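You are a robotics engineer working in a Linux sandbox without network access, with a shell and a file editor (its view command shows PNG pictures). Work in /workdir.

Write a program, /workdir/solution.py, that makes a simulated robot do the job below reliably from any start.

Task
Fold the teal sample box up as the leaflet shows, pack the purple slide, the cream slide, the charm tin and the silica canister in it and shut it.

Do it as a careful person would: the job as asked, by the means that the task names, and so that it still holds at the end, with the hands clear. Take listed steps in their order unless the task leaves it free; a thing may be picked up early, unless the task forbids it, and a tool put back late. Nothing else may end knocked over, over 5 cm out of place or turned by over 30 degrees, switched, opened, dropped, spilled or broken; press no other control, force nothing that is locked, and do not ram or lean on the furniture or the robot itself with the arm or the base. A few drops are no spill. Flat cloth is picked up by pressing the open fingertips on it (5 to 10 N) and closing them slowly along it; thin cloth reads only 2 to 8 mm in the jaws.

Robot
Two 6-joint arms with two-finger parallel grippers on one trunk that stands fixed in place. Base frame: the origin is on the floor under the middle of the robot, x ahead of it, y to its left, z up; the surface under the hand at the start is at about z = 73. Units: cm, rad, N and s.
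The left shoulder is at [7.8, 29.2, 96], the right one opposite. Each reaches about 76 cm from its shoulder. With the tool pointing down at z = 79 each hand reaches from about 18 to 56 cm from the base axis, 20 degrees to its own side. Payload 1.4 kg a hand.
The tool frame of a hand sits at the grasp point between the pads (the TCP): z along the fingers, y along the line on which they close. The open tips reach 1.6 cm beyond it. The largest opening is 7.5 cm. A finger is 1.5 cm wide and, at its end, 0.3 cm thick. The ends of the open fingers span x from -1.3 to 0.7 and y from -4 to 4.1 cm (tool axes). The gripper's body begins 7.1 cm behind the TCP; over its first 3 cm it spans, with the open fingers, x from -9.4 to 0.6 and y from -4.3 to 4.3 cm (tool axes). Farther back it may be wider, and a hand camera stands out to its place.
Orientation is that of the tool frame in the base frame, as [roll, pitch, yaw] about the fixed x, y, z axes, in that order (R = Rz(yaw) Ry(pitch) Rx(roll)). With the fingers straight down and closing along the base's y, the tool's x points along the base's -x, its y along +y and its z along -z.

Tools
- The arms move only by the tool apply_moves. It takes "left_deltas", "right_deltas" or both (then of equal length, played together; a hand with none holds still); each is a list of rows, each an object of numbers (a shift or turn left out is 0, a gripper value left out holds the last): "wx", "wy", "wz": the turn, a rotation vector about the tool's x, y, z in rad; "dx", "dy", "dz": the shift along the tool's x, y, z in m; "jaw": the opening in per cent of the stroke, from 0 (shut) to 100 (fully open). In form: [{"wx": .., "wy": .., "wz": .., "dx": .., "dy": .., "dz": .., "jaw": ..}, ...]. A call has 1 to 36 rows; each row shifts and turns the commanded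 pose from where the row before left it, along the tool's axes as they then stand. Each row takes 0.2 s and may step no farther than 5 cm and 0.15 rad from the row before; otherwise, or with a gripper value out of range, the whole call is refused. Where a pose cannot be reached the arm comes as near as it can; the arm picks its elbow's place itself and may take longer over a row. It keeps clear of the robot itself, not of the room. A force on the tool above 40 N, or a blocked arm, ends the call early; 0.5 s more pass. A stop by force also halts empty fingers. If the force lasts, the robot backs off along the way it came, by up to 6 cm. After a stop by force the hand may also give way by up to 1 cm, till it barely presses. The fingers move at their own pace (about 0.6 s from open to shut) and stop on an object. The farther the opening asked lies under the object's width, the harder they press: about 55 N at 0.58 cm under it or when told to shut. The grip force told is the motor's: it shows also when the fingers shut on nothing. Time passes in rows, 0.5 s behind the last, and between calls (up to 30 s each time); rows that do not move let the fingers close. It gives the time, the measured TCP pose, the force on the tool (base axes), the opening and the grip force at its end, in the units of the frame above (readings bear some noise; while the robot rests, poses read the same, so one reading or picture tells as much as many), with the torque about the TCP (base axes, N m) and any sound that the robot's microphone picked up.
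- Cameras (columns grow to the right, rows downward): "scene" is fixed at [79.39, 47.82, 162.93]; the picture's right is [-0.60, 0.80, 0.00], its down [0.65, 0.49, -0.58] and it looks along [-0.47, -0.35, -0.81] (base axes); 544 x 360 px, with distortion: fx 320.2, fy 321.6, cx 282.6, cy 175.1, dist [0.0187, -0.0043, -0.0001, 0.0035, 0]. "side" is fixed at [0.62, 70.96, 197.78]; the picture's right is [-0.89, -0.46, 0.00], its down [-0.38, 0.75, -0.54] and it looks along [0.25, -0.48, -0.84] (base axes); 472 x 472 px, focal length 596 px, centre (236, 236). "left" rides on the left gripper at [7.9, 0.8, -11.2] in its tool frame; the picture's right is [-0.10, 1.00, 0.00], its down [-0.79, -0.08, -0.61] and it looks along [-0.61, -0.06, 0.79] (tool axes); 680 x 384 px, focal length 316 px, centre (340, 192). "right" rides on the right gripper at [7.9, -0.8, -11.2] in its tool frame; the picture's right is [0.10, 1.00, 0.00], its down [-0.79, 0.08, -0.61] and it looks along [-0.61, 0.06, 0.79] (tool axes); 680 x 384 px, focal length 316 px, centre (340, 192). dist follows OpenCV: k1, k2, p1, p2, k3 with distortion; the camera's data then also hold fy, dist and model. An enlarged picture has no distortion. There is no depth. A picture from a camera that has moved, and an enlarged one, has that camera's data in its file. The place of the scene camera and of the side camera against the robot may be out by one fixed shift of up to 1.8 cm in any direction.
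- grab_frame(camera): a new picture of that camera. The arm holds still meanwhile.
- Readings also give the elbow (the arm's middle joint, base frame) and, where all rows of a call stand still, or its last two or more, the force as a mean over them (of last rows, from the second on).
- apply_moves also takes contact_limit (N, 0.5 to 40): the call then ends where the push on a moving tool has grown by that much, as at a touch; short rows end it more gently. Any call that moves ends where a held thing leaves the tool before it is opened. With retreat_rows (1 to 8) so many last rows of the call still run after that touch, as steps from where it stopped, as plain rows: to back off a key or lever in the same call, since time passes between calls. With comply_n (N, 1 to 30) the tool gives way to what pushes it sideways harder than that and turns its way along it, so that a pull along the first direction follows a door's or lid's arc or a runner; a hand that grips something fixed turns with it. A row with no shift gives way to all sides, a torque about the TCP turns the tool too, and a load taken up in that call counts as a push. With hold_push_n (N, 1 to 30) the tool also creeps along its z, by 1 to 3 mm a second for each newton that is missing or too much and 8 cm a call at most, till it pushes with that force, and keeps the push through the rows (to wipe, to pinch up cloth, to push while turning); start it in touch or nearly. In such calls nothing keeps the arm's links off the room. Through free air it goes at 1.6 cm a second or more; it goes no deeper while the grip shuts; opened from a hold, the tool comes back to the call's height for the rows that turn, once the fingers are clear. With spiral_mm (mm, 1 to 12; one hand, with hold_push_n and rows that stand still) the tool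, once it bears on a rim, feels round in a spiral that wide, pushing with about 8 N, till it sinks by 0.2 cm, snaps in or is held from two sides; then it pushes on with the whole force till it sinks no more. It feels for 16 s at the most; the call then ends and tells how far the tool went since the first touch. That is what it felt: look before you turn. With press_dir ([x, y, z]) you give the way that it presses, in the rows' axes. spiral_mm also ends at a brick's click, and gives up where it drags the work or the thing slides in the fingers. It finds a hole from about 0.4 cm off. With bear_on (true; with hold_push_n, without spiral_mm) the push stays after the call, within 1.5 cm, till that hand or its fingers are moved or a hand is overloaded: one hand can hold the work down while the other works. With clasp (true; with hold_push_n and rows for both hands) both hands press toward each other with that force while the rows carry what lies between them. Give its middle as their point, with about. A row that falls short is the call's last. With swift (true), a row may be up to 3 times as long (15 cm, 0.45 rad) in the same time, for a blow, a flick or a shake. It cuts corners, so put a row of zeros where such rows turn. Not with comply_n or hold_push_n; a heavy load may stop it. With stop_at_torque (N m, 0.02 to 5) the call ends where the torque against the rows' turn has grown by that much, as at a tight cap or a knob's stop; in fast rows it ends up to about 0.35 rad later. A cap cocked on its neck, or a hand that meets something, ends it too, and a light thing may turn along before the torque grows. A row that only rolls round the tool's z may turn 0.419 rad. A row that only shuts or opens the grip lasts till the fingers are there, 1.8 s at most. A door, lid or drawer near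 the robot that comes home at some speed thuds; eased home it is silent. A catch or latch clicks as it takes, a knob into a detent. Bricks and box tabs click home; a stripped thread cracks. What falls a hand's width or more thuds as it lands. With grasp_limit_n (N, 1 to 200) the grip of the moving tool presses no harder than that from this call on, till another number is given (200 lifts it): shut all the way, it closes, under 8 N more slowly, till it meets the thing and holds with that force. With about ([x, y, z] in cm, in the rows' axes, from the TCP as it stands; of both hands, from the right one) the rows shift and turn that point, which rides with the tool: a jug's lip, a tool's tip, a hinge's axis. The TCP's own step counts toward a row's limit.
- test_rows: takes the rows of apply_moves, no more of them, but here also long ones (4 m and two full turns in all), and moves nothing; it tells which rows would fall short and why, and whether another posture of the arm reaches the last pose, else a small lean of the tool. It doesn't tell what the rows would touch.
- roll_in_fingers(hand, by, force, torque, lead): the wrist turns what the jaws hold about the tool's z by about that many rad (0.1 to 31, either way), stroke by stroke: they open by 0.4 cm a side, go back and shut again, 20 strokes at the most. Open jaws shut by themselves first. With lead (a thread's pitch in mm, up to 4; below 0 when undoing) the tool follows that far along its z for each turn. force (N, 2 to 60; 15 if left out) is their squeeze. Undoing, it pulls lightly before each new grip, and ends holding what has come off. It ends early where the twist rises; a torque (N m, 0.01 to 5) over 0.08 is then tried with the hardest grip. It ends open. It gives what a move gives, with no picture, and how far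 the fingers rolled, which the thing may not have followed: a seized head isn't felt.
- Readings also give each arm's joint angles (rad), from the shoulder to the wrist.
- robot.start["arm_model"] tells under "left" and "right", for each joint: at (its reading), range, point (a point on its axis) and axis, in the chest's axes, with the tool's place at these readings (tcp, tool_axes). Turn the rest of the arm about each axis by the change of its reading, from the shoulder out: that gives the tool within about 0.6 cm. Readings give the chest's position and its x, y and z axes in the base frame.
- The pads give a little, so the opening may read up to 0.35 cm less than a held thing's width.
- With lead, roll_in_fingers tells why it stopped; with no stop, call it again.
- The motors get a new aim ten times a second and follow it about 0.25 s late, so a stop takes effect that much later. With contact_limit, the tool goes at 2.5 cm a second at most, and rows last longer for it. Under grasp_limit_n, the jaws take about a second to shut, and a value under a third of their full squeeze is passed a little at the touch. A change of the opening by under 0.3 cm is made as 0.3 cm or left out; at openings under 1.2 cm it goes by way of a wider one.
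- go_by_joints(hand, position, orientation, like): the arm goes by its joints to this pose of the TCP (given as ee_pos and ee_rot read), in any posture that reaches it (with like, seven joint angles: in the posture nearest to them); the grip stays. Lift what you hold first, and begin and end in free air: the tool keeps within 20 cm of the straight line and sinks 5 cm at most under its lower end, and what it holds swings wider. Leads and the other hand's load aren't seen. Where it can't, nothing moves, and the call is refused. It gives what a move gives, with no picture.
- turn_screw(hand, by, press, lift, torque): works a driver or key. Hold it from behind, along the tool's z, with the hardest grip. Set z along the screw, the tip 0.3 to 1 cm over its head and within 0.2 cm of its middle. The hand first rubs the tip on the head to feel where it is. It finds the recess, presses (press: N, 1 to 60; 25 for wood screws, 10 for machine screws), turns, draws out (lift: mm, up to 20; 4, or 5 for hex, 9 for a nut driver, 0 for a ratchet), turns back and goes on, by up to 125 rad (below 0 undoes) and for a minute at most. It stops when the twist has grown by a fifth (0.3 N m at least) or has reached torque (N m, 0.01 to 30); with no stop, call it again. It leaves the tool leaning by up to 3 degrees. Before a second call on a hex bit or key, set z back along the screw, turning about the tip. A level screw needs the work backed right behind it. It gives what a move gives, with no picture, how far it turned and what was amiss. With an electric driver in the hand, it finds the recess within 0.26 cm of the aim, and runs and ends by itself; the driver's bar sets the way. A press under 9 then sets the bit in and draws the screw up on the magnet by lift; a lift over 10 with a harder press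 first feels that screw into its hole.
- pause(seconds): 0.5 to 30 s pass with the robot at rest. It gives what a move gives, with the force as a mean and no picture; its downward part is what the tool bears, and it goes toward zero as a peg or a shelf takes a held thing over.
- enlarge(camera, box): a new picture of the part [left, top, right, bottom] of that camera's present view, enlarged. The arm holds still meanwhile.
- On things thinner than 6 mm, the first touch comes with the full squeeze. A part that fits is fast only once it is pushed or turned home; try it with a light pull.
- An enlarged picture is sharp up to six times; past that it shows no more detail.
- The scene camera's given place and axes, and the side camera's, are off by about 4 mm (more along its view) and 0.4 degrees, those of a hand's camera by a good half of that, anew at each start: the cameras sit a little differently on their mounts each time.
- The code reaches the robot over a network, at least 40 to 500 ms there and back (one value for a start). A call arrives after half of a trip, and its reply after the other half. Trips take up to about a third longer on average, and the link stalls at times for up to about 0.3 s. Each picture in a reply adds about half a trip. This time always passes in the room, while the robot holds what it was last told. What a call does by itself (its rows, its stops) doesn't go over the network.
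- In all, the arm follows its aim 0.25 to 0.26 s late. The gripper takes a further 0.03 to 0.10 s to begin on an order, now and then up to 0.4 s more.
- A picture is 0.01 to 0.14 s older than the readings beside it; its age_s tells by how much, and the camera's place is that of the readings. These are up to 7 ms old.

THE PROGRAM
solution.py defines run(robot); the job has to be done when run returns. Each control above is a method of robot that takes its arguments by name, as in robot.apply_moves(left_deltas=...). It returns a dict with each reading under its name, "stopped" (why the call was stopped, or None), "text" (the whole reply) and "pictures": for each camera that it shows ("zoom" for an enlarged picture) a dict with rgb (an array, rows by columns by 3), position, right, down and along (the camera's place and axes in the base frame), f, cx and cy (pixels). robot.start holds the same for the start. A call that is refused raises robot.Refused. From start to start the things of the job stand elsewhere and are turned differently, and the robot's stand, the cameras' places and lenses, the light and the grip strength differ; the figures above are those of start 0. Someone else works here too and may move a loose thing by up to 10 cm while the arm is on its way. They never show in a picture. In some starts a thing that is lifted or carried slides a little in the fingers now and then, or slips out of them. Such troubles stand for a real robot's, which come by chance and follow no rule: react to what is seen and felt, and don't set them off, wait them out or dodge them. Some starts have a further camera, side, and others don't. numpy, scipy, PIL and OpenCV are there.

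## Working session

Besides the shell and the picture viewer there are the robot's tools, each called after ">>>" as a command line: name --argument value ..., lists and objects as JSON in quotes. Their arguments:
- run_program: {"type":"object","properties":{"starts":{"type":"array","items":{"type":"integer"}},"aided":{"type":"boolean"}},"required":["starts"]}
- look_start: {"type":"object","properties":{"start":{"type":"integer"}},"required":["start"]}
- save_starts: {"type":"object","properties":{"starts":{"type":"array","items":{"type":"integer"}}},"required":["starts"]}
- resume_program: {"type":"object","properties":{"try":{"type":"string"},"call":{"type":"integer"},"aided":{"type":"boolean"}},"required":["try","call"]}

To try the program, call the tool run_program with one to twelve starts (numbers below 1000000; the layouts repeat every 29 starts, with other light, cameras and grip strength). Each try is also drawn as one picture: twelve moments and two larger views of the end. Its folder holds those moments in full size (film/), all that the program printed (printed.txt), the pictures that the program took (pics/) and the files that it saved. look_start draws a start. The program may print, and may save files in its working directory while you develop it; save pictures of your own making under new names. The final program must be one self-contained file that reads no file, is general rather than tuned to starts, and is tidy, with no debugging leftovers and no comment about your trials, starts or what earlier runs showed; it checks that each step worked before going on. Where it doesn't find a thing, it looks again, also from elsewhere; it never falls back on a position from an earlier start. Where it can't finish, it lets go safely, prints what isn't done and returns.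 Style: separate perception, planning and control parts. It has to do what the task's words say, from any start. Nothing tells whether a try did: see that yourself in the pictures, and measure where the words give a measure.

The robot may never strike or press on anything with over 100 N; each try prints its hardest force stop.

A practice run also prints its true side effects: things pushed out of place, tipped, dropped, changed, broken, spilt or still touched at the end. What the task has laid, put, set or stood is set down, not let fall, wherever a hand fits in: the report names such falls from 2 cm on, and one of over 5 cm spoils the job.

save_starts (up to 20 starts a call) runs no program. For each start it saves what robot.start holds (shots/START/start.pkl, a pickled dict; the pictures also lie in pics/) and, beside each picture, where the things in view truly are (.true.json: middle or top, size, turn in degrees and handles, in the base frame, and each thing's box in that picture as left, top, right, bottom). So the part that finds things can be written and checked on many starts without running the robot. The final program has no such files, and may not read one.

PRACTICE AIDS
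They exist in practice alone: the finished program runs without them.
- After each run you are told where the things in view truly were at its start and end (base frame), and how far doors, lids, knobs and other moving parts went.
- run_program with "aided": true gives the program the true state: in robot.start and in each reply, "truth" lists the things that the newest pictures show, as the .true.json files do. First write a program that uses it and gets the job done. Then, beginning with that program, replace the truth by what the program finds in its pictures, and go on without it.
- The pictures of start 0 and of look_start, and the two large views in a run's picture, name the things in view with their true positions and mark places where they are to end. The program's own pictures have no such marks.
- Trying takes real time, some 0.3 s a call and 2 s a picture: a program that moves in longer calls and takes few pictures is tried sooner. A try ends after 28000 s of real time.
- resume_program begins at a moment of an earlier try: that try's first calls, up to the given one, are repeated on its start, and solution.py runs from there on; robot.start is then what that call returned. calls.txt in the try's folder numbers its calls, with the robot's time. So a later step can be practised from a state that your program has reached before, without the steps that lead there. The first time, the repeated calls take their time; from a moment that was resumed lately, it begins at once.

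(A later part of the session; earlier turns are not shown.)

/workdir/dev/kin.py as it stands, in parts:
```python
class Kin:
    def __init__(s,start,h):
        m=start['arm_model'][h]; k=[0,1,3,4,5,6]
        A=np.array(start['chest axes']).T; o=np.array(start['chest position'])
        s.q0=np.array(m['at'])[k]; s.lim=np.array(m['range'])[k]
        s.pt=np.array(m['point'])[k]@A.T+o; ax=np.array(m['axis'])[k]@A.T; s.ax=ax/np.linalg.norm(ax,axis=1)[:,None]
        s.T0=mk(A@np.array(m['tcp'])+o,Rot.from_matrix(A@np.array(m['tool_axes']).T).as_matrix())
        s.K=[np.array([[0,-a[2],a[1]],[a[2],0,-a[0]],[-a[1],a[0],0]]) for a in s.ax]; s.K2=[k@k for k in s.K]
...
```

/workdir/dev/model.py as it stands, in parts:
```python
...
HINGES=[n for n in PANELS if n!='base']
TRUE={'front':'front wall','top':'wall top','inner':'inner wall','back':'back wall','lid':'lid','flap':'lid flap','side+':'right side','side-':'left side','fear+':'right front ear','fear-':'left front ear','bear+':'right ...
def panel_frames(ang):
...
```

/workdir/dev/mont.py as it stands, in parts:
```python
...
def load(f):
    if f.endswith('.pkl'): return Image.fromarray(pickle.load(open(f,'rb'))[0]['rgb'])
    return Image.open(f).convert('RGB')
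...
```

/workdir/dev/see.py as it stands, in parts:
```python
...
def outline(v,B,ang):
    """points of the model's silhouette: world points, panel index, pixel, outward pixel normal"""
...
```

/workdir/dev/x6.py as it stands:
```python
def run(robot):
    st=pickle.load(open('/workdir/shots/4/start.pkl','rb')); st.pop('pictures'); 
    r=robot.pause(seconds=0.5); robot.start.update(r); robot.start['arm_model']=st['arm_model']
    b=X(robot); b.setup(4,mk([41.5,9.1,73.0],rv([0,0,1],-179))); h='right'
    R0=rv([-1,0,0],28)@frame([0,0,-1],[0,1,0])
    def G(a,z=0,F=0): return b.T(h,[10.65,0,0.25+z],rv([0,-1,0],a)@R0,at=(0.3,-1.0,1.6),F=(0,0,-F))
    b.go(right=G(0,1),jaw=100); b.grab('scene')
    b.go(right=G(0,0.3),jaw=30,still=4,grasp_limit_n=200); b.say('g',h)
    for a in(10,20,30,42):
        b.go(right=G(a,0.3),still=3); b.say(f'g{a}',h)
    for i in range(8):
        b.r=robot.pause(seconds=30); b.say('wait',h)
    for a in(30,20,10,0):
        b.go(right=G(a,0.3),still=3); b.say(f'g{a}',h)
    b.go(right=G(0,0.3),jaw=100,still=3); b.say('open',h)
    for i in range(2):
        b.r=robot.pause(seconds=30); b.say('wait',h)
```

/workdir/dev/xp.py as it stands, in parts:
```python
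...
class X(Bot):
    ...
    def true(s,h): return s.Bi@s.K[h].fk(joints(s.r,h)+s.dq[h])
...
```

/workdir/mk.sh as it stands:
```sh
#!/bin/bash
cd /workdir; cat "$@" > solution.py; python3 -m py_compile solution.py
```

```bash
mkdir -p /workdir/src && cd /workdir && cat > src/a_geometry.py <<'EOF'
"""Folds the teal sample box, packs the four samples into it and shuts it.

Parts: geometry (frames, the box, the arms), perception, planning, control and the task itself.
Lengths are in cm, forces in N; angles are in degrees except for joint angles and rotation vectors.
"""
import itertools
import math
from dataclasses import dataclass, replace

import cv2
import numpy as np
from scipy.spatial.transform import Rotation

HANDS = ("left", "right")
TABLE = 73.0
EX, EY, EZ = np.eye(3)


class Unfinished(Exception):
    """A step could not be brought to its end."""


def other(hand):
    return HANDS[1 - HANDS.index(hand)]


# ======================================================================================================
# Geometry: frames
# ======================================================================================================

def unit(v):
    v = np.asarray(v, float)
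    return v / np.linalg.norm(v, axis=-1, keepdims=True)


def sin(degrees):
    return np.sin(np.radians(degrees))


def cos(degrees):
    return np.cos(np.radians(degrees))


def wrapped(degrees):
    return (degrees + 180) % 360 - 180


def turned(vector):
    """Rotation matrix of a rotation vector."""
    return cv2.Rodrigues(np.array(vector, float))[0]


def turn_vector(R):
    return Rotation.from_matrix(R).as_rotvec()


def rotation(axis, degrees):
    return turned(unit(axis) * math.radians(degrees))


def pose(position=(0, 0, 0), R=np.eye(3)):
    T = np.eye(4)
    T[:3, :3], T[:3, 3] = R, position
    return T


def inverse(T):
    return pose(-T[:3, :3].T @ T[:3, 3], T[:3, :3].T)


def moved(T, points):
    return np.asarray(points, float) @ T[:3, :3].T + T[:3, 3]


def swung(point, axis, degrees):
    """The motion that turns things about a line."""
    R = rotation(axis, degrees)
    return pose(point - R @ point, R)


def shifted(T, by):
    return pose(T[:3, 3] + by, T[:3, :3])


def between(A, B, share):
    turn = turn_vector(A[:3, :3].T @ B[:3, :3])
    return pose(A[:3, 3] + (B[:3, 3] - A[:3, 3]) * share, A[:3, :3] @ turned(turn * share))


def gap(A, B):
    """Distance and angle (rad) between two poses."""
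    return np.linalg.norm(B[:3, 3] - A[:3, 3]), np.linalg.norm(turn_vector(A[:3, :3].T @ B[:3, :3]))


def flat_pose(x, y, yaw):
    return pose((x, y, TABLE), rotation(EZ, yaw))


def heading(v):
    return math.degrees(math.atan2(v[1], v[0]))


def toward(degrees):
    return np.array([cos(degrees), sin(degrees), 0.0])


def tool_axes(z, x):
    """Orientation with the fingers along z and the camera's side as near to x as can be."""
    z = unit(z)
    x = unit(x - z * (z @ x))
    return np.stack([x, np.cross(z, x), z], 1)


def tool_pose(point, R, at):
    """Pose of the tool whose own point `at` lies on `point`."""
    return pose(point - R @ at, R)


# ======================================================================================================
# Geometry: the box. Its frame lies under the middle of the base, x along the front wall, y to the lid.
# ======================================================================================================

CARD = 0.25
WALL = 5.9
HALF_LENGTH, HALF_WIDTH = 10.65, 7.65


@dataclass
class Panel:
    """A panel of the flat blank; it folds up about `axis` through `hinge`, which lie on its parent."""
    parent: str
    hinge: tuple
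    axis: tuple
    outline: np.ndarray


def blank_panels():
    def symmetric(*half):
        return np.array([*half, *((-x, y) for x, y in reversed(half))])

    def mirrored(points, sx, sy=1):
        return (np.array(points) * (sx, sy))[::sx * sy]

    panels = {
        "base": Panel("", (0, 0), (0, 0), symmetric((10.65, -7.65), (10.65, 7.65))),
        "front": Panel("base", (0, -7.65), (-1, 0), symmetric((10.75, -13.575), (10.75, -8.2), (10.65, -7.65))),
        "top": Panel("front", (0, -13.575), (-1, 0), symmetric((10.38, -14.225), (10.38, -13.575))),
        "inner": Panel("top", (0, -14.225), (-1, 0), symmetric(
            (4.15, -19.83), (4.35, -20.1), (7.35, -20.1), (7.55, -19.83), (10.08, -19.83), (10.38, -14.225))),
        "back": Panel("base", (0, 7.65), (1, 0), symmetric((10.65, 7.65), (10.65, 13.575))),
        "lid": Panel("back", (0, 13.575), (1, 0), symmetric((10.21, 13.575), (10.21, 27.87))),
        "flap": Panel("lid", (0, 27.87), (1, 0), symmetric((9.7, 27.87), (8.45, 32.87))),
    }
    side = [(10.65, -7.33), (16.56, -7.33), (16.56, 7.33), (10.65, 7.33)]
    ear = [(10.93, 7.33), (16.38, 7.33), (16.38, 11.3), (15.38, 13.27), (10.93, 13.27)]
    wing = [(10.21, 14.25), (11.2, 14.45), (12.2, 15.1), (13.2, 16.25), (14.2, 17.8), (15.22, 19.8),
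            (15.22, 25.2), (10.21, 27.2)]
    for s, sign in ((1, "+"), (-1, "-")):
        panels["side" + sign] = Panel("base", (10.65 * s, 0), (0, -s), mirrored(side, s))
        panels["front ear" + sign] = Panel("side" + sign, (13.65 * s, -7.33), (-1, 0), mirrored(ear, s, -1))
        panels["back ear" + sign] = Panel("side" + sign, (13.65 * s, 7.33), (1, 0), mirrored(ear, s))
        panels["wing" + sign] = Panel("lid", (10.21 * s, 22.0), (0, -s), mirrored(wing, s))
    return panels


PANELS = blank_panels()
CREASES = [name for name in PANELS if name != "base"]


def creases_under(name):
    """The creases that move a panel, its own first."""
    return [] if name == "base" else [name] + creases_under(PANELS[name].parent)


def edge_samples(outline, step):
    """Points along a polygon, and the direction of the edge at each."""
    points, directions = [], []
    for a, b in zip(outline, np.roll(outline, -1, 0)):
        count = int(np.linalg.norm(b - a) / step)
        points += [a + (b - a) * (i + 0.5) / count for i in range(count)]
        directions += [unit(b - a)] * count
    return np.array(points), np.array(directions)


def surface_samples(outline):
    low, high = outline.min(0), outline.max(0)
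    grid = itertools.product(np.arange(low[0] + 1, high[0], 1.8), np.arange(low[1] + 1, high[1], 1.8))
    contour = outline.astype(np.float32)
    inside = [p for p in grid if cv2.pointPolygonTest(contour, p, False) > 0]
    return np.vstack([outline, edge_samples(outline, 0.8)[0], np.reshape(inside, (-1, 2))])


def lifted(points, z):
    return np.c_[points, np.full(len(points), z)]


SURFACES = {name: lifted(surface_samples(panel.outline), CARD / 2) for name, panel in PANELS.items()}


class Box:
    """The box at one moment: where it lies and how far each crease is folded."""

    def __init__(self, place, angles=None):
        self.place = place
        self.angles = {name: 0.0 for name in CREASES} | (angles or {})
        self.frames = {"base": place}
        for name in CREASES:
            panel = PANELS[name]
            fold = swung(np.array([*panel.hinge, CARD / 2]), (*panel.axis, 0), self.angles[name])
            self.frames[name] = self.frames[panel.parent] @ fold

    def folded(self, angles):
        return Box(self.place, self.angles | angles)

    def point(self, x, y, z=0.0, on="base"):
        return moved(self.frames[on], (x, y, z))

    def direction(self, v, on="base"):
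        return self.frames[on][:3, :3] @ v

    def crease(self, name):
        """A point on a crease and its axis."""
        panel = PANELS[name]
        return self.point(*panel.hinge, CARD / 2, panel.parent), self.direction((*panel.axis, 0), panel.parent)

    def cloud(self, without=()):
        return np.vstack([moved(self.frames[name], SURFACES[name]) for name in PANELS if name not in without])


# ======================================================================================================
# Geometry: the arms
# ======================================================================================================

FINGER_TIP = 1.6
FULL_OPENING = 7.5


def about(axis, angles):
    """Rotation matrices about the x, y or z axis (0, 1, 2) for an array of angles (rad)."""
    R = np.zeros(np.shape(angles) + (3, 3))
    i, j = (axis + 1) % 3, (axis + 2) % 3
    R[..., axis, axis] = 1
    R[..., i, i] = R[..., j, j] = np.cos(angles)
    R[..., j, i] = np.sin(angles)
    R[..., i, j] = -np.sin(angles)
    return R


class Kinematics:
    """An arm in closed form: a swivel, three pitch joints in one plane, a wrist yaw and a roll.

    Joint values count from the stretched, level arm. All methods take arrays of joints or poses too.
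    """

    def __init__(self, start, hand):
        model = start["arm_model"][hand]
        used = [i for i, (low, high) in enumerate(model["range"]) if high > low]
        chest = pose(start["chest position"], np.array(start["chest axes"]).T)
        points = moved(chest, np.array(model["point"])[used])
        axes = unit(np.array(model["axis"])[used] @ chest[:3, :3].T)
        tool = chest @ pose(model["tcp"], Rotation.from_matrix(np.array(model["tool_axes"]).T).as_matrix())

        wrist = points[5] + axes[5] * ((points[4] - points[5]) @ axes[5])
        self.foot = points[0] * (1, 1, 0)
        swivel = math.radians(heading(wrist - self.foot))
        plane = (np.array([*points[1:4], wrist]) - self.foot) @ about(2, swivel)
        self.shoulder = plane[0] * (1, 0, 1)
        links = np.diff(plane, axis=0)
        self.lengths = np.hypot(links[:, 0], links[:, 2])
        pitches = np.arctan2(-links[:, 2], links[:, 0])
        R = about(2, swivel) @ about(1, pitches[2])
        fingers = tool[:3, 2] @ R
        yaw = math.atan2(fingers[1], fingers[0])
        self.flange = inverse(pose(wrist, R @ about(2, yaw))) @ tool

        joints = np.array([swivel, *np.diff(pitches, prepend=0), yaw, 0])
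        signs = np.sign((self.chain(joints)[2] * axes).sum(1))
        travel = np.array(model["range"])[used] - np.array(model["at"])[used, None]
        self.low, self.high = np.sort(joints[:, None] + signs[:, None] * travel, axis=1).T

    def chain(self, q):
        """The tool's pose, a point on each joint's axis, and the axes."""
        swivel = about(2, q[..., 0])
        points = [self.foot + 0 * swivel[..., 0], self.foot + swivel @ self.shoulder]
        for length, pitch in zip(self.lengths, np.moveaxis(np.cumsum(q[..., 1:4], -1), -1, 0)):
            link = swivel @ about(1, pitch)
            points.append(points[-1] + length * link[..., 0])
        T = np.zeros(q.shape[:-1] + (4, 4))
        T[..., :3, :3] = link @ about(2, q[..., 4]) @ about(0, q[..., 5])
        T[..., :3, 3], T[..., 3, 3] = points[-1], 1
        axes = [swivel[..., 2], *[swivel[..., 1]] * 3, link[..., 2], T[..., :3, 0]]
        return T @ self.flange, np.stack(points + points[-1:], -2), np.stack(axes, -2)

    def tool(self, q):
        return self.chain(q)[0]

    def solve(self, T):
        """Joints for a pose, and the margin (rad) to the nearest limit: below zero it is out of reach."""
        T = T @ inverse(self.flange)
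        wrist = T[..., :3, 3] - self.foot
        swivel = np.arctan2(wrist[..., 1], wrist[..., 0])
        R = about(2, -swivel) @ T[..., :3, :3]
        pitch = np.arctan2(-R[..., 2, 0], R[..., 0, 0])
        yaw = np.arcsin(np.clip(R[..., 1, 0], -1, 1))
        rest = about(2, -yaw) @ about(1, -pitch) @ R
        roll = np.arctan2(rest[..., 2, 1], rest[..., 1, 1])
        upper, fore, hand = self.lengths
        out = np.hypot(wrist[..., 0], wrist[..., 1]) - self.shoulder[0] - hand * np.cos(pitch)
        up = wrist[..., 2] - self.shoulder[2] + hand * np.sin(pitch)
        span = np.hypot(out, up)
        elbow = np.arccos(np.clip((span ** 2 - upper ** 2 - fore ** 2) / (2 * upper * fore), -1, 1))
        shoulder = np.arctan2(-up, out) - np.arctan2(fore * np.sin(elbow), upper + fore * np.cos(elbow))
        q = np.stack([swivel, shoulder, elbow, pitch - shoulder - elbow, yaw, roll], -1)
        middle = (self.low + self.high) / 2
        q = (q - middle + np.pi) % (2 * np.pi) - np.pi + middle
        margin = np.minimum(q - self.low, self.high - q).min(-1)
        return q, np.minimum(margin, (upper + fore - 0.5 - span) / 8)

    def jacobian(self, q, point):
        """Motion of a point that rides on the tool (3 rows) and turn of the tool (3 rows), per joint."""
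        _, points, axes = self.chain(q)
        return np.vstack([np.cross(axes, point - points).T, axes.T])

    def torques(self, q, point, force):
        """Joint torques (N m) of a force at a point that rides on the tool."""
        return self.jacobian(q, point)[:3].T @ force / 100
EOF
cat > tmp/k2.py <<'EOF'
exec(open('/workdir/src/a_geometry.py').read())
import pickle,time
np.set_printoptions(precision=3,suppress=True,linewidth=200)
for s in(0,4,17,33):
    st=pickle.load(open(f'shots/{s}/start.pkl','rb'))
    for h in HANDS:
        K=Kinematics(st,h); T=pose(st[h+'_ee_pos'],Rotation.from_euler('xyz',st[h+'_ee_rot']).as_matrix()); q,m=K.solve(T)
        print(s,h,q,round(m,2),np.array(gap(K.tool(q),T)),K.low,K.high,K.lengths,K.shoulder,K.flange[:3,3],K.foot)
st=pickle.load(open(f'shots/4/start.pkl','rb'));K=Kinematics(st,'left')
for n in range(4):
    p,tr,r=pickle.load(open(f'runs/013_start4/c{n:02d}.pkl','rb')); T=pose(r['left_ee_pos'],Rotation.from_euler('xyz',r['left_ee_rot']).as_matrix())
    print(K.solve(T)[0],np.array(r['left_joint angles'])[[0,1,3,4,5,6]])
print(K.flange)
import glob,json
print({tuple(np.round(pickle.load(open(f'shots/{s}/start.pkl','rb'))['chest axes'][2],3)) for s in range(40)},{t['foot_top_z'][0] for f in glob.glob('shots/*/pics/*.true.json') for t in json.load(open(f))['things'] if t['name']=='teal sample box'})
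EOF
python3 tmp/k2.py; python3 --version
```

```text
0 left [-0.422 -1.12   1.188  1.508 -0.004  0.001] 0.27 [0. 0.] [-3.02  -3.107 -0.205 -1.296 -1.536 -1.64 ] [2.583 0.489 2.814 1.776 1.536 2.479] [26.399 25.228  7.402] [ 1.996 -0.    96.   ] [16.623 -1.797 -4.024] [ 6.002 30.008  0.   ]
0 right [ 0.332 -1.254  1.373  1.45   0.004  0.001] 0.33 [0. 0.] [-2.583 -3.107 -0.205 -1.296 -1.536 -2.392] [3.019 0.489 2.814 1.776 1.536 1.726] [26.395 25.223  7.394] [ 2.002  0.    96.   ] [16.627  1.435 -4.168] [  5.978 -29.992   0.   ]
4 left [-0.245 -1.377  1.524  1.415 -0.002 -0.   ] 0.36 [0. 0.] [-3.02  -3.107 -0.205 -1.296 -1.536 -1.814] [2.583 0.488 2.815 1.776 1.536 2.305] [26.404 25.229  7.397] [ 2.001 -0.    96.01 ] [16.635 -1.073 -4.275] [ 6.022 29.978  0.   ]
4 right [ 0.751 -1.3    1.154  1.716  0.004 -0.   ] 0.06 [0. 0.] [-2.584 -3.107 -0.205 -1.296 -1.536 -2.811] [3.019 0.489 2.814 1.776 1.536 1.308] [26.402 25.224  7.402] [ 2.002  0.    96.01 ] [16.636  2.996 -3.22 ] [  5.998 -30.022   0.   ]
17 left [-0.025 -1.459  1.367  1.663  0.007 -0.   ] 0.11 [0. 0.] [-3.02  -3.107 -0.205 -1.295 -1.536 -2.036] [2.583 0.489 2.814 1.776 1.536 2.083] [26.399 25.225  7.407] [ 2.001 -0.    96.01 ] [16.628 -0.104 -4.397] [ 6.032 29.998  0.   ]
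17 right [ 0.787 -1.229  1.107  1.693  0.001  0.001] 0.08 [0. 0.] [-2.584 -3.107 -0.205 -1.295 -1.536 -2.842] [3.019 0.489 2.814 1.777 1.536 1.277] [26.396 25.225  7.405] [ 2.001  0.    96.01 ] [16.627  3.099 -3.1  ] [  6.008 -30.002   0.   ]
33 left [-0.455 -1.433  1.297  1.705 -0.009  0.001] 0.07 [0. 0.] [-3.02  -3.106 -0.206 -1.296 -1.536 -1.605] [2.583 0.489 2.814 1.776 1.536 2.514] [26.403 25.218  7.403] [ 1.995 -0.    96.01 ] [16.629 -1.933 -3.962] [ 6.022 29.988  0.   ]
33 right [ 0.619 -1.158  1.24   1.487 -0.005  0.001] 0.29 [0. 0.] [-2.584 -3.107 -0.205 -1.296 -1.536 -2.676] [3.019 0.489 2.814 1.775 1.536 1.443] [26.402 25.225  7.402] [ 2.001 -0.    96.01 ] [16.632  2.542 -3.603] [  5.998 -30.012   0.   ]
[-0.19  -1.112  1.752  0.92  -0.094  1.874] [ 0.19   0.459  1.991  0.681  1.477 -1.628]
[-0.322 -1.04   1.568  1.124 -0.113  0.802] [ 0.323  0.531  1.806  0.885  1.459 -0.555]
[-0.254 -1.454  1.871  1.143 -0.352  1.482] [ 0.255  0.117  2.11   0.902  1.22  -1.236]
[-0.678 -1.414  2.023  0.751  0.038  0.976] [ 0.677  0.157  2.264  0.51   1.609 -0.733]
[[-0.    -0.     1.    16.635]
 [-0.242  0.97   0.    -1.073]
 [-0.97  -0.242 -0.    -4.275]
 [ 0.     0.     0.     1.   ]]
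{(np.float64(0.0), np.float64(0.0), np.float64(1.0))} {73.0}
Python 3.13.15
```

```bash
cd /workdir && cat > dev/x7.py <<'EOF'
import pickle
def rowof(P,Q):
    D=inverse(P)@Q; return dict(zip(('dx','dy','dz','wx','wy','wz'),map(float,(*D[:3,3]/100,*turn_vector(D[:3,:3])))))
def run(robot):
    st=robot.start; K={h:Kinematics(st,h) for h in HANDS}; rng=np.random.default_rng(0)
    cur={h:pose(st[h+'_ee_pos'],Rotation.from_euler('xyz',st[h+'_ee_rot']).as_matrix()) for h in HANDS}
    home={h:pose((33,45*s,88),tool_axes(-EZ,-EX)) for h,s in zip(HANDS,(1,-1))}
    robot.apply_moves(**{h+'_deltas':[rowof(between(cur[h],home[h],i/20),between(cur[h],home[h],(i+1)/20)) for i in range(20)] for h in HANDS})
    def sample(h,x,y):
        s=1 if h=='left' else -1
        while True:
            p=np.array([rng.uniform(*x),rng.uniform(*y)*s,rng.uniform(74,84)]); z=unit([rng.uniform(-.6,.8),-s*rng.uniform(-.5,1),-1])
            T=pose(p,tool_axes(z,toward(rng.uniform(0,360)))); q,m=K[h].solve(T)
            if m>0.08 and gap(T,home[h])[1]<2.0: return T,q
    out=[]
    for i in range(250):
        h=HANDS[i%2]; T,q=sample(h,(19,30),(-12,45))
        r=robot.test_rows(**{h+'_deltas':[rowof(home[h],T)]}); out.append(('body',{h:(T,q)},{k:v for k,v in r.items() if 'short' in k}))
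    for i in range(450):
        P={h:sample(h,(28,52),(-8,12)) for h in HANDS}
        r=robot.test_rows(**{h+'_deltas':[rowof(home[h],P[h][0])]+[{'dx':0.0}] for h in HANDS}); out.append(('arms',P,{k:v for k,v in r.items() if 'short' in k}))
    pickle.dump(out,open('guard.pkl','wb'))
EOF
./mk.sh src/a_geometry.py dev/x7.py
```

```text
(no output)
```

>>> run_program --starts '[4]' --aided true

```text
start 4: the program ran to its end; ended at 48 s after 701 calls; force stops 0; side effects: none; picture: runs/022_start4/film.png
truly, at the start (base frame, cm): teal sample box middle [41.2, 5.8, 73.1], turned -179.0 degrees; purple slide middle [29.1, 44.7, 75.2], turned -108.0 degrees; teal sample box inside top [41.2, 5.6, 73.3], turned -179.0 degrees; cream slide middle [52.5, 45.4, 75.2], turned 34.0 degrees; charm tin middle [26.9, -25.5, 74.1], turned 13.0 degrees; silica canister middle [43.0, -36.8, 74.5], turned 57.0 degrees; teal sample box inner wall middle [41.0, 22.9, 73.1], turned to -0.0 degrees (shut 90.0, open 0.0); teal sample box right front ear middle [27.5, 15.8, 73.1], turned to -0.0 degrees (shut 90.0, open 0.0); teal sample box wall top middle [41.0, 19.7, 73.1], turned to -0.0 degrees (shut 90.0, open 0.0); teal sample box front wall middle [41.1, 16.4, 73.1], turned to -0.0 degrees (shut 90.0, open 0.0); teal sample box right side middle [27.6, 5.6, 73.1], turned to 0.0 degrees (shut 90.0, open 0.0); teal sample box right back ear middle [27.8, -4.7, 73.1], turned to 0.0 degrees (shut 90.0, open 0.0); teal sample box right lid wing middle [29.1, -15.5, 73.1], turned to 0.0 degrees (shut 90.0, open 0.0); teal sample box left front ear middle [54.7, 16.2, 73.1], turned to -0.0 degrees (shut 90.0, open 0.0); teal sample box back wall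 middle [41.4, -4.8, 73.1], turned to -0.0 degrees (shut 90.0, open 0.0); teal sample box lid middle [41.5, -14.9, 73.1], turned to -0.0 degrees (shut 90.0, open 0.0)
truly, at the end (base frame, cm): teal sample box middle [41.2, 5.8, 73.1], turned -179.0 degrees; purple slide middle [29.1, 44.7, 75.2], turned -108.0 degrees; teal sample box inside top [41.2, 5.6, 73.3], turned -179.0 degrees; cream slide middle [52.5, 45.4, 75.2], turned 34.0 degrees; charm tin middle [26.9, -25.5, 74.1], turned 13.0 degrees; silica canister middle [43.0, -36.8, 74.5], turned 57.0 degrees; teal sample box lid flap middle [41.7, -24.6, 73.1], turned to -0.0 degrees (shut 90.0, open 0.0); teal sample box inner wall middle [41.0, 22.9, 73.1], turned to -0.0 degrees (shut 90.0, open 0.0); teal sample box wall top middle [41.0, 19.7, 73.1], turned to -0.0 degrees (shut 90.0, open 0.0); teal sample box right front ear middle [27.5, 15.8, 73.1], turned to -0.0 degrees (shut 90.0, open 0.0); teal sample box front wall middle [41.1, 16.4, 73.1], turned to -0.0 degrees (shut 90.0, open 0.0); teal sample box right lid wing middle [29.1, -15.5, 73.1], turned to 0.0 degrees (shut 90.0, open 0.0); gift tray middle [40.0, 75.0, 74.1], turned -90.0 degrees; teal sample box lid middle [41.5, -14.9, 73.1], turned to -0.0 degrees (shut 90.0, open 0.0); folded teal t-shirt middle [46.3, 74.9, 74.4], turned -91.0 degrees; teal sample box left front ear middle [54.7, 16.2, 73.1], turned to -0.0 degrees (shut 90.0, open 0.0)
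truly, parts that move: teal sample box inner wall turns from 90 (shut) to 0 (open) degrees: -0 at the start, -0 to -0 on the way, -0 at the end; teal sample box right front ear turns from 90 (shut) to 0 (open) degrees: -0 at the start, -0 to -0 on the way, -0 at the end; teal sample box wall top turns from 90 (shut) to 0 (open) degrees: -0 at the start, -0 to -0 on the way, -0 at the end; teal sample box front wall turns from 90 (shut) to 0 (open) degrees: -0 at the start, -0 to -0 on the way, -0 at the end; teal sample box right side turns from 90 (shut) to 0 (open) degrees: 0 at the start, 0 to 0 on the way, 0 at the end; teal sample box right back ear turns from 90 (shut) to 0 (open) degrees: 0 at the start, 0 to 0 on the way, 0 at the end; teal sample box right lid wing turns from 90 (shut) to 0 (open) degrees: 0 at the start, 0 to 0 on the way, 0 at the end; teal sample box left front ear turns from 90 (shut) to 0 (open) degrees: -0 at the start, -0 to -0 on the way, -0 at the end
```

```bash
cd /workdir && cat > tmp/gd.py <<'EOF'
exec(open('/workdir/src/a_geometry.py').read())
import pickle,re,collections
np.set_printoptions(precision=2,suppress=True,linewidth=200)
st=pickle.load(open(f'shots/4/start.pkl','rb'));K={h:Kinematics(st,h) for h in HANDS}
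D=pickle.load(open('runs/022_start4/guard.pkl','rb'))
print(collections.Counter((k,tuple(sorted({re.search(r'row \d: (.*?);',v).group(1) for v in r.values()}))) for k,P,r in D))
from scipy.optimize import minimize,differential_evolution
def segs(h,q,L):
    T,P,A=K[h].chain(q); t=np.linspace(0,1,9)[:,None]
    return [P[2]+(P[3]-P[2])*t,P[3]+(P[4]-P[3])*t,P[4]+A[5]*L*t]
B=[(list(P)[0],list(P.values())[0][1],any('body' in v for v in r.values())) for k,P,r in D if k=='body' and all('body' in v for v in r.values())]
S={L:np.array([np.array(segs(h,q,L)) for h,q,b in B]) for L in(6,8,10,12,14,17)}; y=np.array([b for _,_,b in B]); print(y.mean(),len(y))
for L,P in S.items():
    def c(x):
        d=np.hypot(np.maximum(P[...,0]-x[0],0),np.maximum(P[...,2]-x[1],0)).min(2)-x[2:]; return d.min(1)
    r=differential_evolution(lambda x:np.maximum(0,np.where(y,1,-1)*c(x)+.1).sum(),[(10,22),(74,92),(2,9),(2,9),(2,9)],seed=0,tol=1e-4); print('body',L,r.x,round(r.fun,1),((c(r.x)<0)!=y).sum())
A=[(P,bool(r)) for k,P,r in D if k=='arms' and all('other' in v for v in r.values())]; y=np.array([b for _,b in A]); print(y.mean(),len(y))
for L in(6,8,10,12,14,17):
    M=np.array([[[np.linalg.norm(a[:,None]-b[None],axis=2).min() for b in segs('right',P['right'][1],L)] for a in segs('left',P['left'][1],L)] for P,_ in A])
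    c=lambda x:(M-x[:,None]-x[None]).min((1,2))
    r=differential_evolution(lambda x:np.maximum(0,np.where(y,1,-1)*c(x)+.1).sum(),[(2,10)]*3,seed=0,tol=1e-4); e=c(r.x); print('arms',L,r.x,round(r.fun,1),((e<0)!=y).sum(),'worst blocked',np.sort(e[y])[-6:],'worst free',np.sort(e[~y])[:4])
EOF
python3 tmp/gd.py
```

```text
Counter({('arms', ()): 285, ('body', ()): 169, ('arms', ('the arm would meet the other arm',)): 149, ('body', ("the arm would meet the robot's body",)): 81, ('arms', ("the arm would meet the robot's body",)): 14, ('arms', ('the arm would meet the other arm', "the arm would meet the robot's body")): 2})
0.324 250
body 6 [21.47 90.65  7.27  2.    2.  ] 48.1 38
body 8 [21.6  89.49  8.26  2.    2.  ] 41.0 36
body 10 [21.6  88.9   8.78  2.04  2.  ] 38.1 33
body 12 [21.69 88.66  8.63  2.    2.  ] 37.6 31
body 14 [21.38 88.86  8.45  2.01  2.  ] 37.5 26
body 17 [20.72 90.12  7.75  2.    2.  ] 41.2 33
0.3433179723502304 434
arms 6 [6.48 6.3  3.95] 118.9 38 worst blocked [3.07 4.08 5.69 5.99 6.68 6.92] worst free [-9.91 -7.3  -6.2  -6.19]
arms 8 [6.42 6.39 3.1 ] 118.9 40 worst blocked [3.1  4.16 5.65 6.13 6.48 7.05] worst free [-9.69 -7.5  -6.24 -6.22]
arms 10 [6.41 6.33 2.48] 119.2 41 worst blocked [3.04 4.29 5.72 6.13 6.61 7.06] worst free [-9.62 -7.37 -6.17 -6.15]
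arms 12 [6.37 6.45 2.04] 119.3 39 worst blocked [2.72 4.04 5.56 6.14 6.36 7.06] worst free [-9.79 -7.61 -6.25 -6.23]
arms 14 [6.41 6.38 2.  ] 118.9 41 worst blocked [2.72 4.18 5.67 5.97 6.13 7.06] worst free [-9.67 -7.47 -6.22 -6.2 ]
arms 17 [6.41 6.34 2.  ] 123.5 45 worst blocked [2.75 4.26 4.6  5.71 6.06 7.06] worst free [-9.64 -7.4  -6.18 -6.17]
```

```bash
cd /workdir && ls -la . src dev runs tmp | head -150
```

```text
.:
total 64
drwxr-xr-x 10 agent agent  4096 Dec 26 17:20 .
drwxr-xr-x 22 root  root   4096 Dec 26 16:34 ..
drwxr-xr-x  2 agent agent  4096 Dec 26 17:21 __pycache__
drwxr-xr-x  2 agent agent  4096 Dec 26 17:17 dev
-rwxr-xr-x  1 agent agent    83 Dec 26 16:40 mk.sh
drwxr-xr-x  2 agent agent  4096 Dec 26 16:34 pics
drwxr-xr-x 23 agent agent  4096 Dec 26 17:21 runs
drwxr-xr-x 42 agent agent  4096 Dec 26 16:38 shots
-rw-r--r--  1 agent agent 13817 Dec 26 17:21 solution.py
drwxr-xr-x  2 agent agent  4096 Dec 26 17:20 src
drwxr-xr-x  3 agent agent  4096 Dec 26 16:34 start0
drwxr-xr-x  2 agent agent  4096 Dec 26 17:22 tmp

dev:
total 76
drwxr-xr-x  2 agent agent 4096 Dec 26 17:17 .
drwxr-xr-x 10 agent agent 4096 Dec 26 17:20 ..
-rw-r--r--  1 agent agent  553 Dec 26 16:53 all.py
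-rw-r--r--  1 agent agent 4708 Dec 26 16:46 base.py
-rw-r--r--  1 agent agent 1988 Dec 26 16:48 kin.py
-rw-r--r--  1 agent agent 1993 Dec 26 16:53 model.py
-rw-r--r--  1 agent agent  704 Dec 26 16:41 mont.py
-rw-r--r--  1 agent agent 7344 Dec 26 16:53 see.py
-rw-r--r--  1 agent agent 1965 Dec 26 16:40 x0.py
-rw-r--r--  1 agent agent 1005 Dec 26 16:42 x1.py
-rw-r--r--  1 agent agent 1893 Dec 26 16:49 x2.py
-rw-r--r--  1 agent agent  964 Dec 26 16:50 x3.py
-rw-r--r--  1 agent agent  962 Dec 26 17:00 x4.py
-rw-r--r--  1 agent agent 1840 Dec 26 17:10 x5.py
-rw-r--r--  1 agent agent  909 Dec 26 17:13 x6.py
-rw-r--r--  1 agent agent 1446 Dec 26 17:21 x7.py
-rw-r--r--  1 agent agent 1351 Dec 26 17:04 xp.py

runs:
total 92
drwxr-xr-x 23 agent agent 4096 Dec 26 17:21 .
drwxr-xr-x 10 agent agent 4096 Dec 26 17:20 ..
drwxr-xr-x  4 agent agent 4096 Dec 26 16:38 003_start2
drwxr-xr-x  4 agent agent 4096 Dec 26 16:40 004_start4
drwxr-xr-x  4 agent agent 4096 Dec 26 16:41 005_start4
drwxr-xr-x  4 agent agent 4096 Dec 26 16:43 006_start4
drwxr-xr-x  4 agent agent 4096 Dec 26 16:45 007_start4
drwxr-xr-x  4 agent agent 4096 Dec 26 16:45 008_start4
drwxr-xr-x  4 agent agent 4096 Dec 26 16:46 009_start4
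drwxr-xr-x  4 agent agent 4096 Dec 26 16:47 010_start4
drwxr-xr-x  4 agent agent 4096 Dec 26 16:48 011_start4
drwxr-xr-x  4 agent agent 4096 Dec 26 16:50 012_start4
drwxr-xr-x  4 agent agent 4096 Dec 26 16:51 013_start27
drwxr-xr-x  4 agent agent 4096 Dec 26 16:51 013_start4
drwxr-xr-x  4 agent agent 4096 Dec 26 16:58 014_start4
drwxr-xr-x  4 agent agent 4096 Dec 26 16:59 015_start4
drwxr-xr-x  4 agent agent 4096 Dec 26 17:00 016_start4
drwxr-xr-x  4 agent agent 4096 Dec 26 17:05 017_start4
drwxr-xr-x  4 agent agent 4096 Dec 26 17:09 018_start4
drwxr-xr-x  4 agent agent 4096 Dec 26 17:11 019_start4
drwxr-xr-x  4 agent agent 4096 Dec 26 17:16 020_start4
drwxr-xr-x  4 agent agent 4096 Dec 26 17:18 021_start4
drwxr-xr-x  4 agent agent 4096 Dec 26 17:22 022_start4

src:
total 24
drwxr-xr-x  2 agent agent  4096 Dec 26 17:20 .
drwxr-xr-x 10 agent agent  4096 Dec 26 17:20 ..
-rw-r--r--  1 agent agent 12371 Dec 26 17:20 a_geometry.py

tmp:
total 3372
drwxr-xr-x  2 agent agent    4096 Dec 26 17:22 .
drwxr-xr-x 10 agent agent    4096 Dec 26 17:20 ..
-rw-r--r--  1 agent agent 1231796 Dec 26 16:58 a.png
-rw-r--r--  1 agent agent 1232654 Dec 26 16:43 blank.png
-rw-r--r--  1 agent agent     967 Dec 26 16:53 c.py
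-rw-r--r--  1 agent agent    1790 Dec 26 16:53 c2.py
-rw-r--r--  1 agent agent    1797 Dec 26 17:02 c3.py
-rw-r--r--  1 agent agent    1839 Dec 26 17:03 c4.py
-rw-r--r--  1 agent agent  926863 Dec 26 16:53 cal.pkl
-rw-r--r--  1 agent agent    1051 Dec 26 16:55 f.py
-rw-r--r--  1 agent agent    1057 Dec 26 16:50 g.py
-rw-r--r--  1 agent agent    1830 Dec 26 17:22 gd.py
-rw-r--r--  1 agent agent     848 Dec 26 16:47 k.py
-rw-r--r--  1 agent agent    1056 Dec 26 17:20 k2.py
-rw-r--r--  1 agent agent     427 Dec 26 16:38 ls.py
-rw-r--r--  1 agent agent    1047 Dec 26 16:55 m.py
-rw-r--r--  1 agent agent    1098 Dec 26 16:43 r.py
```

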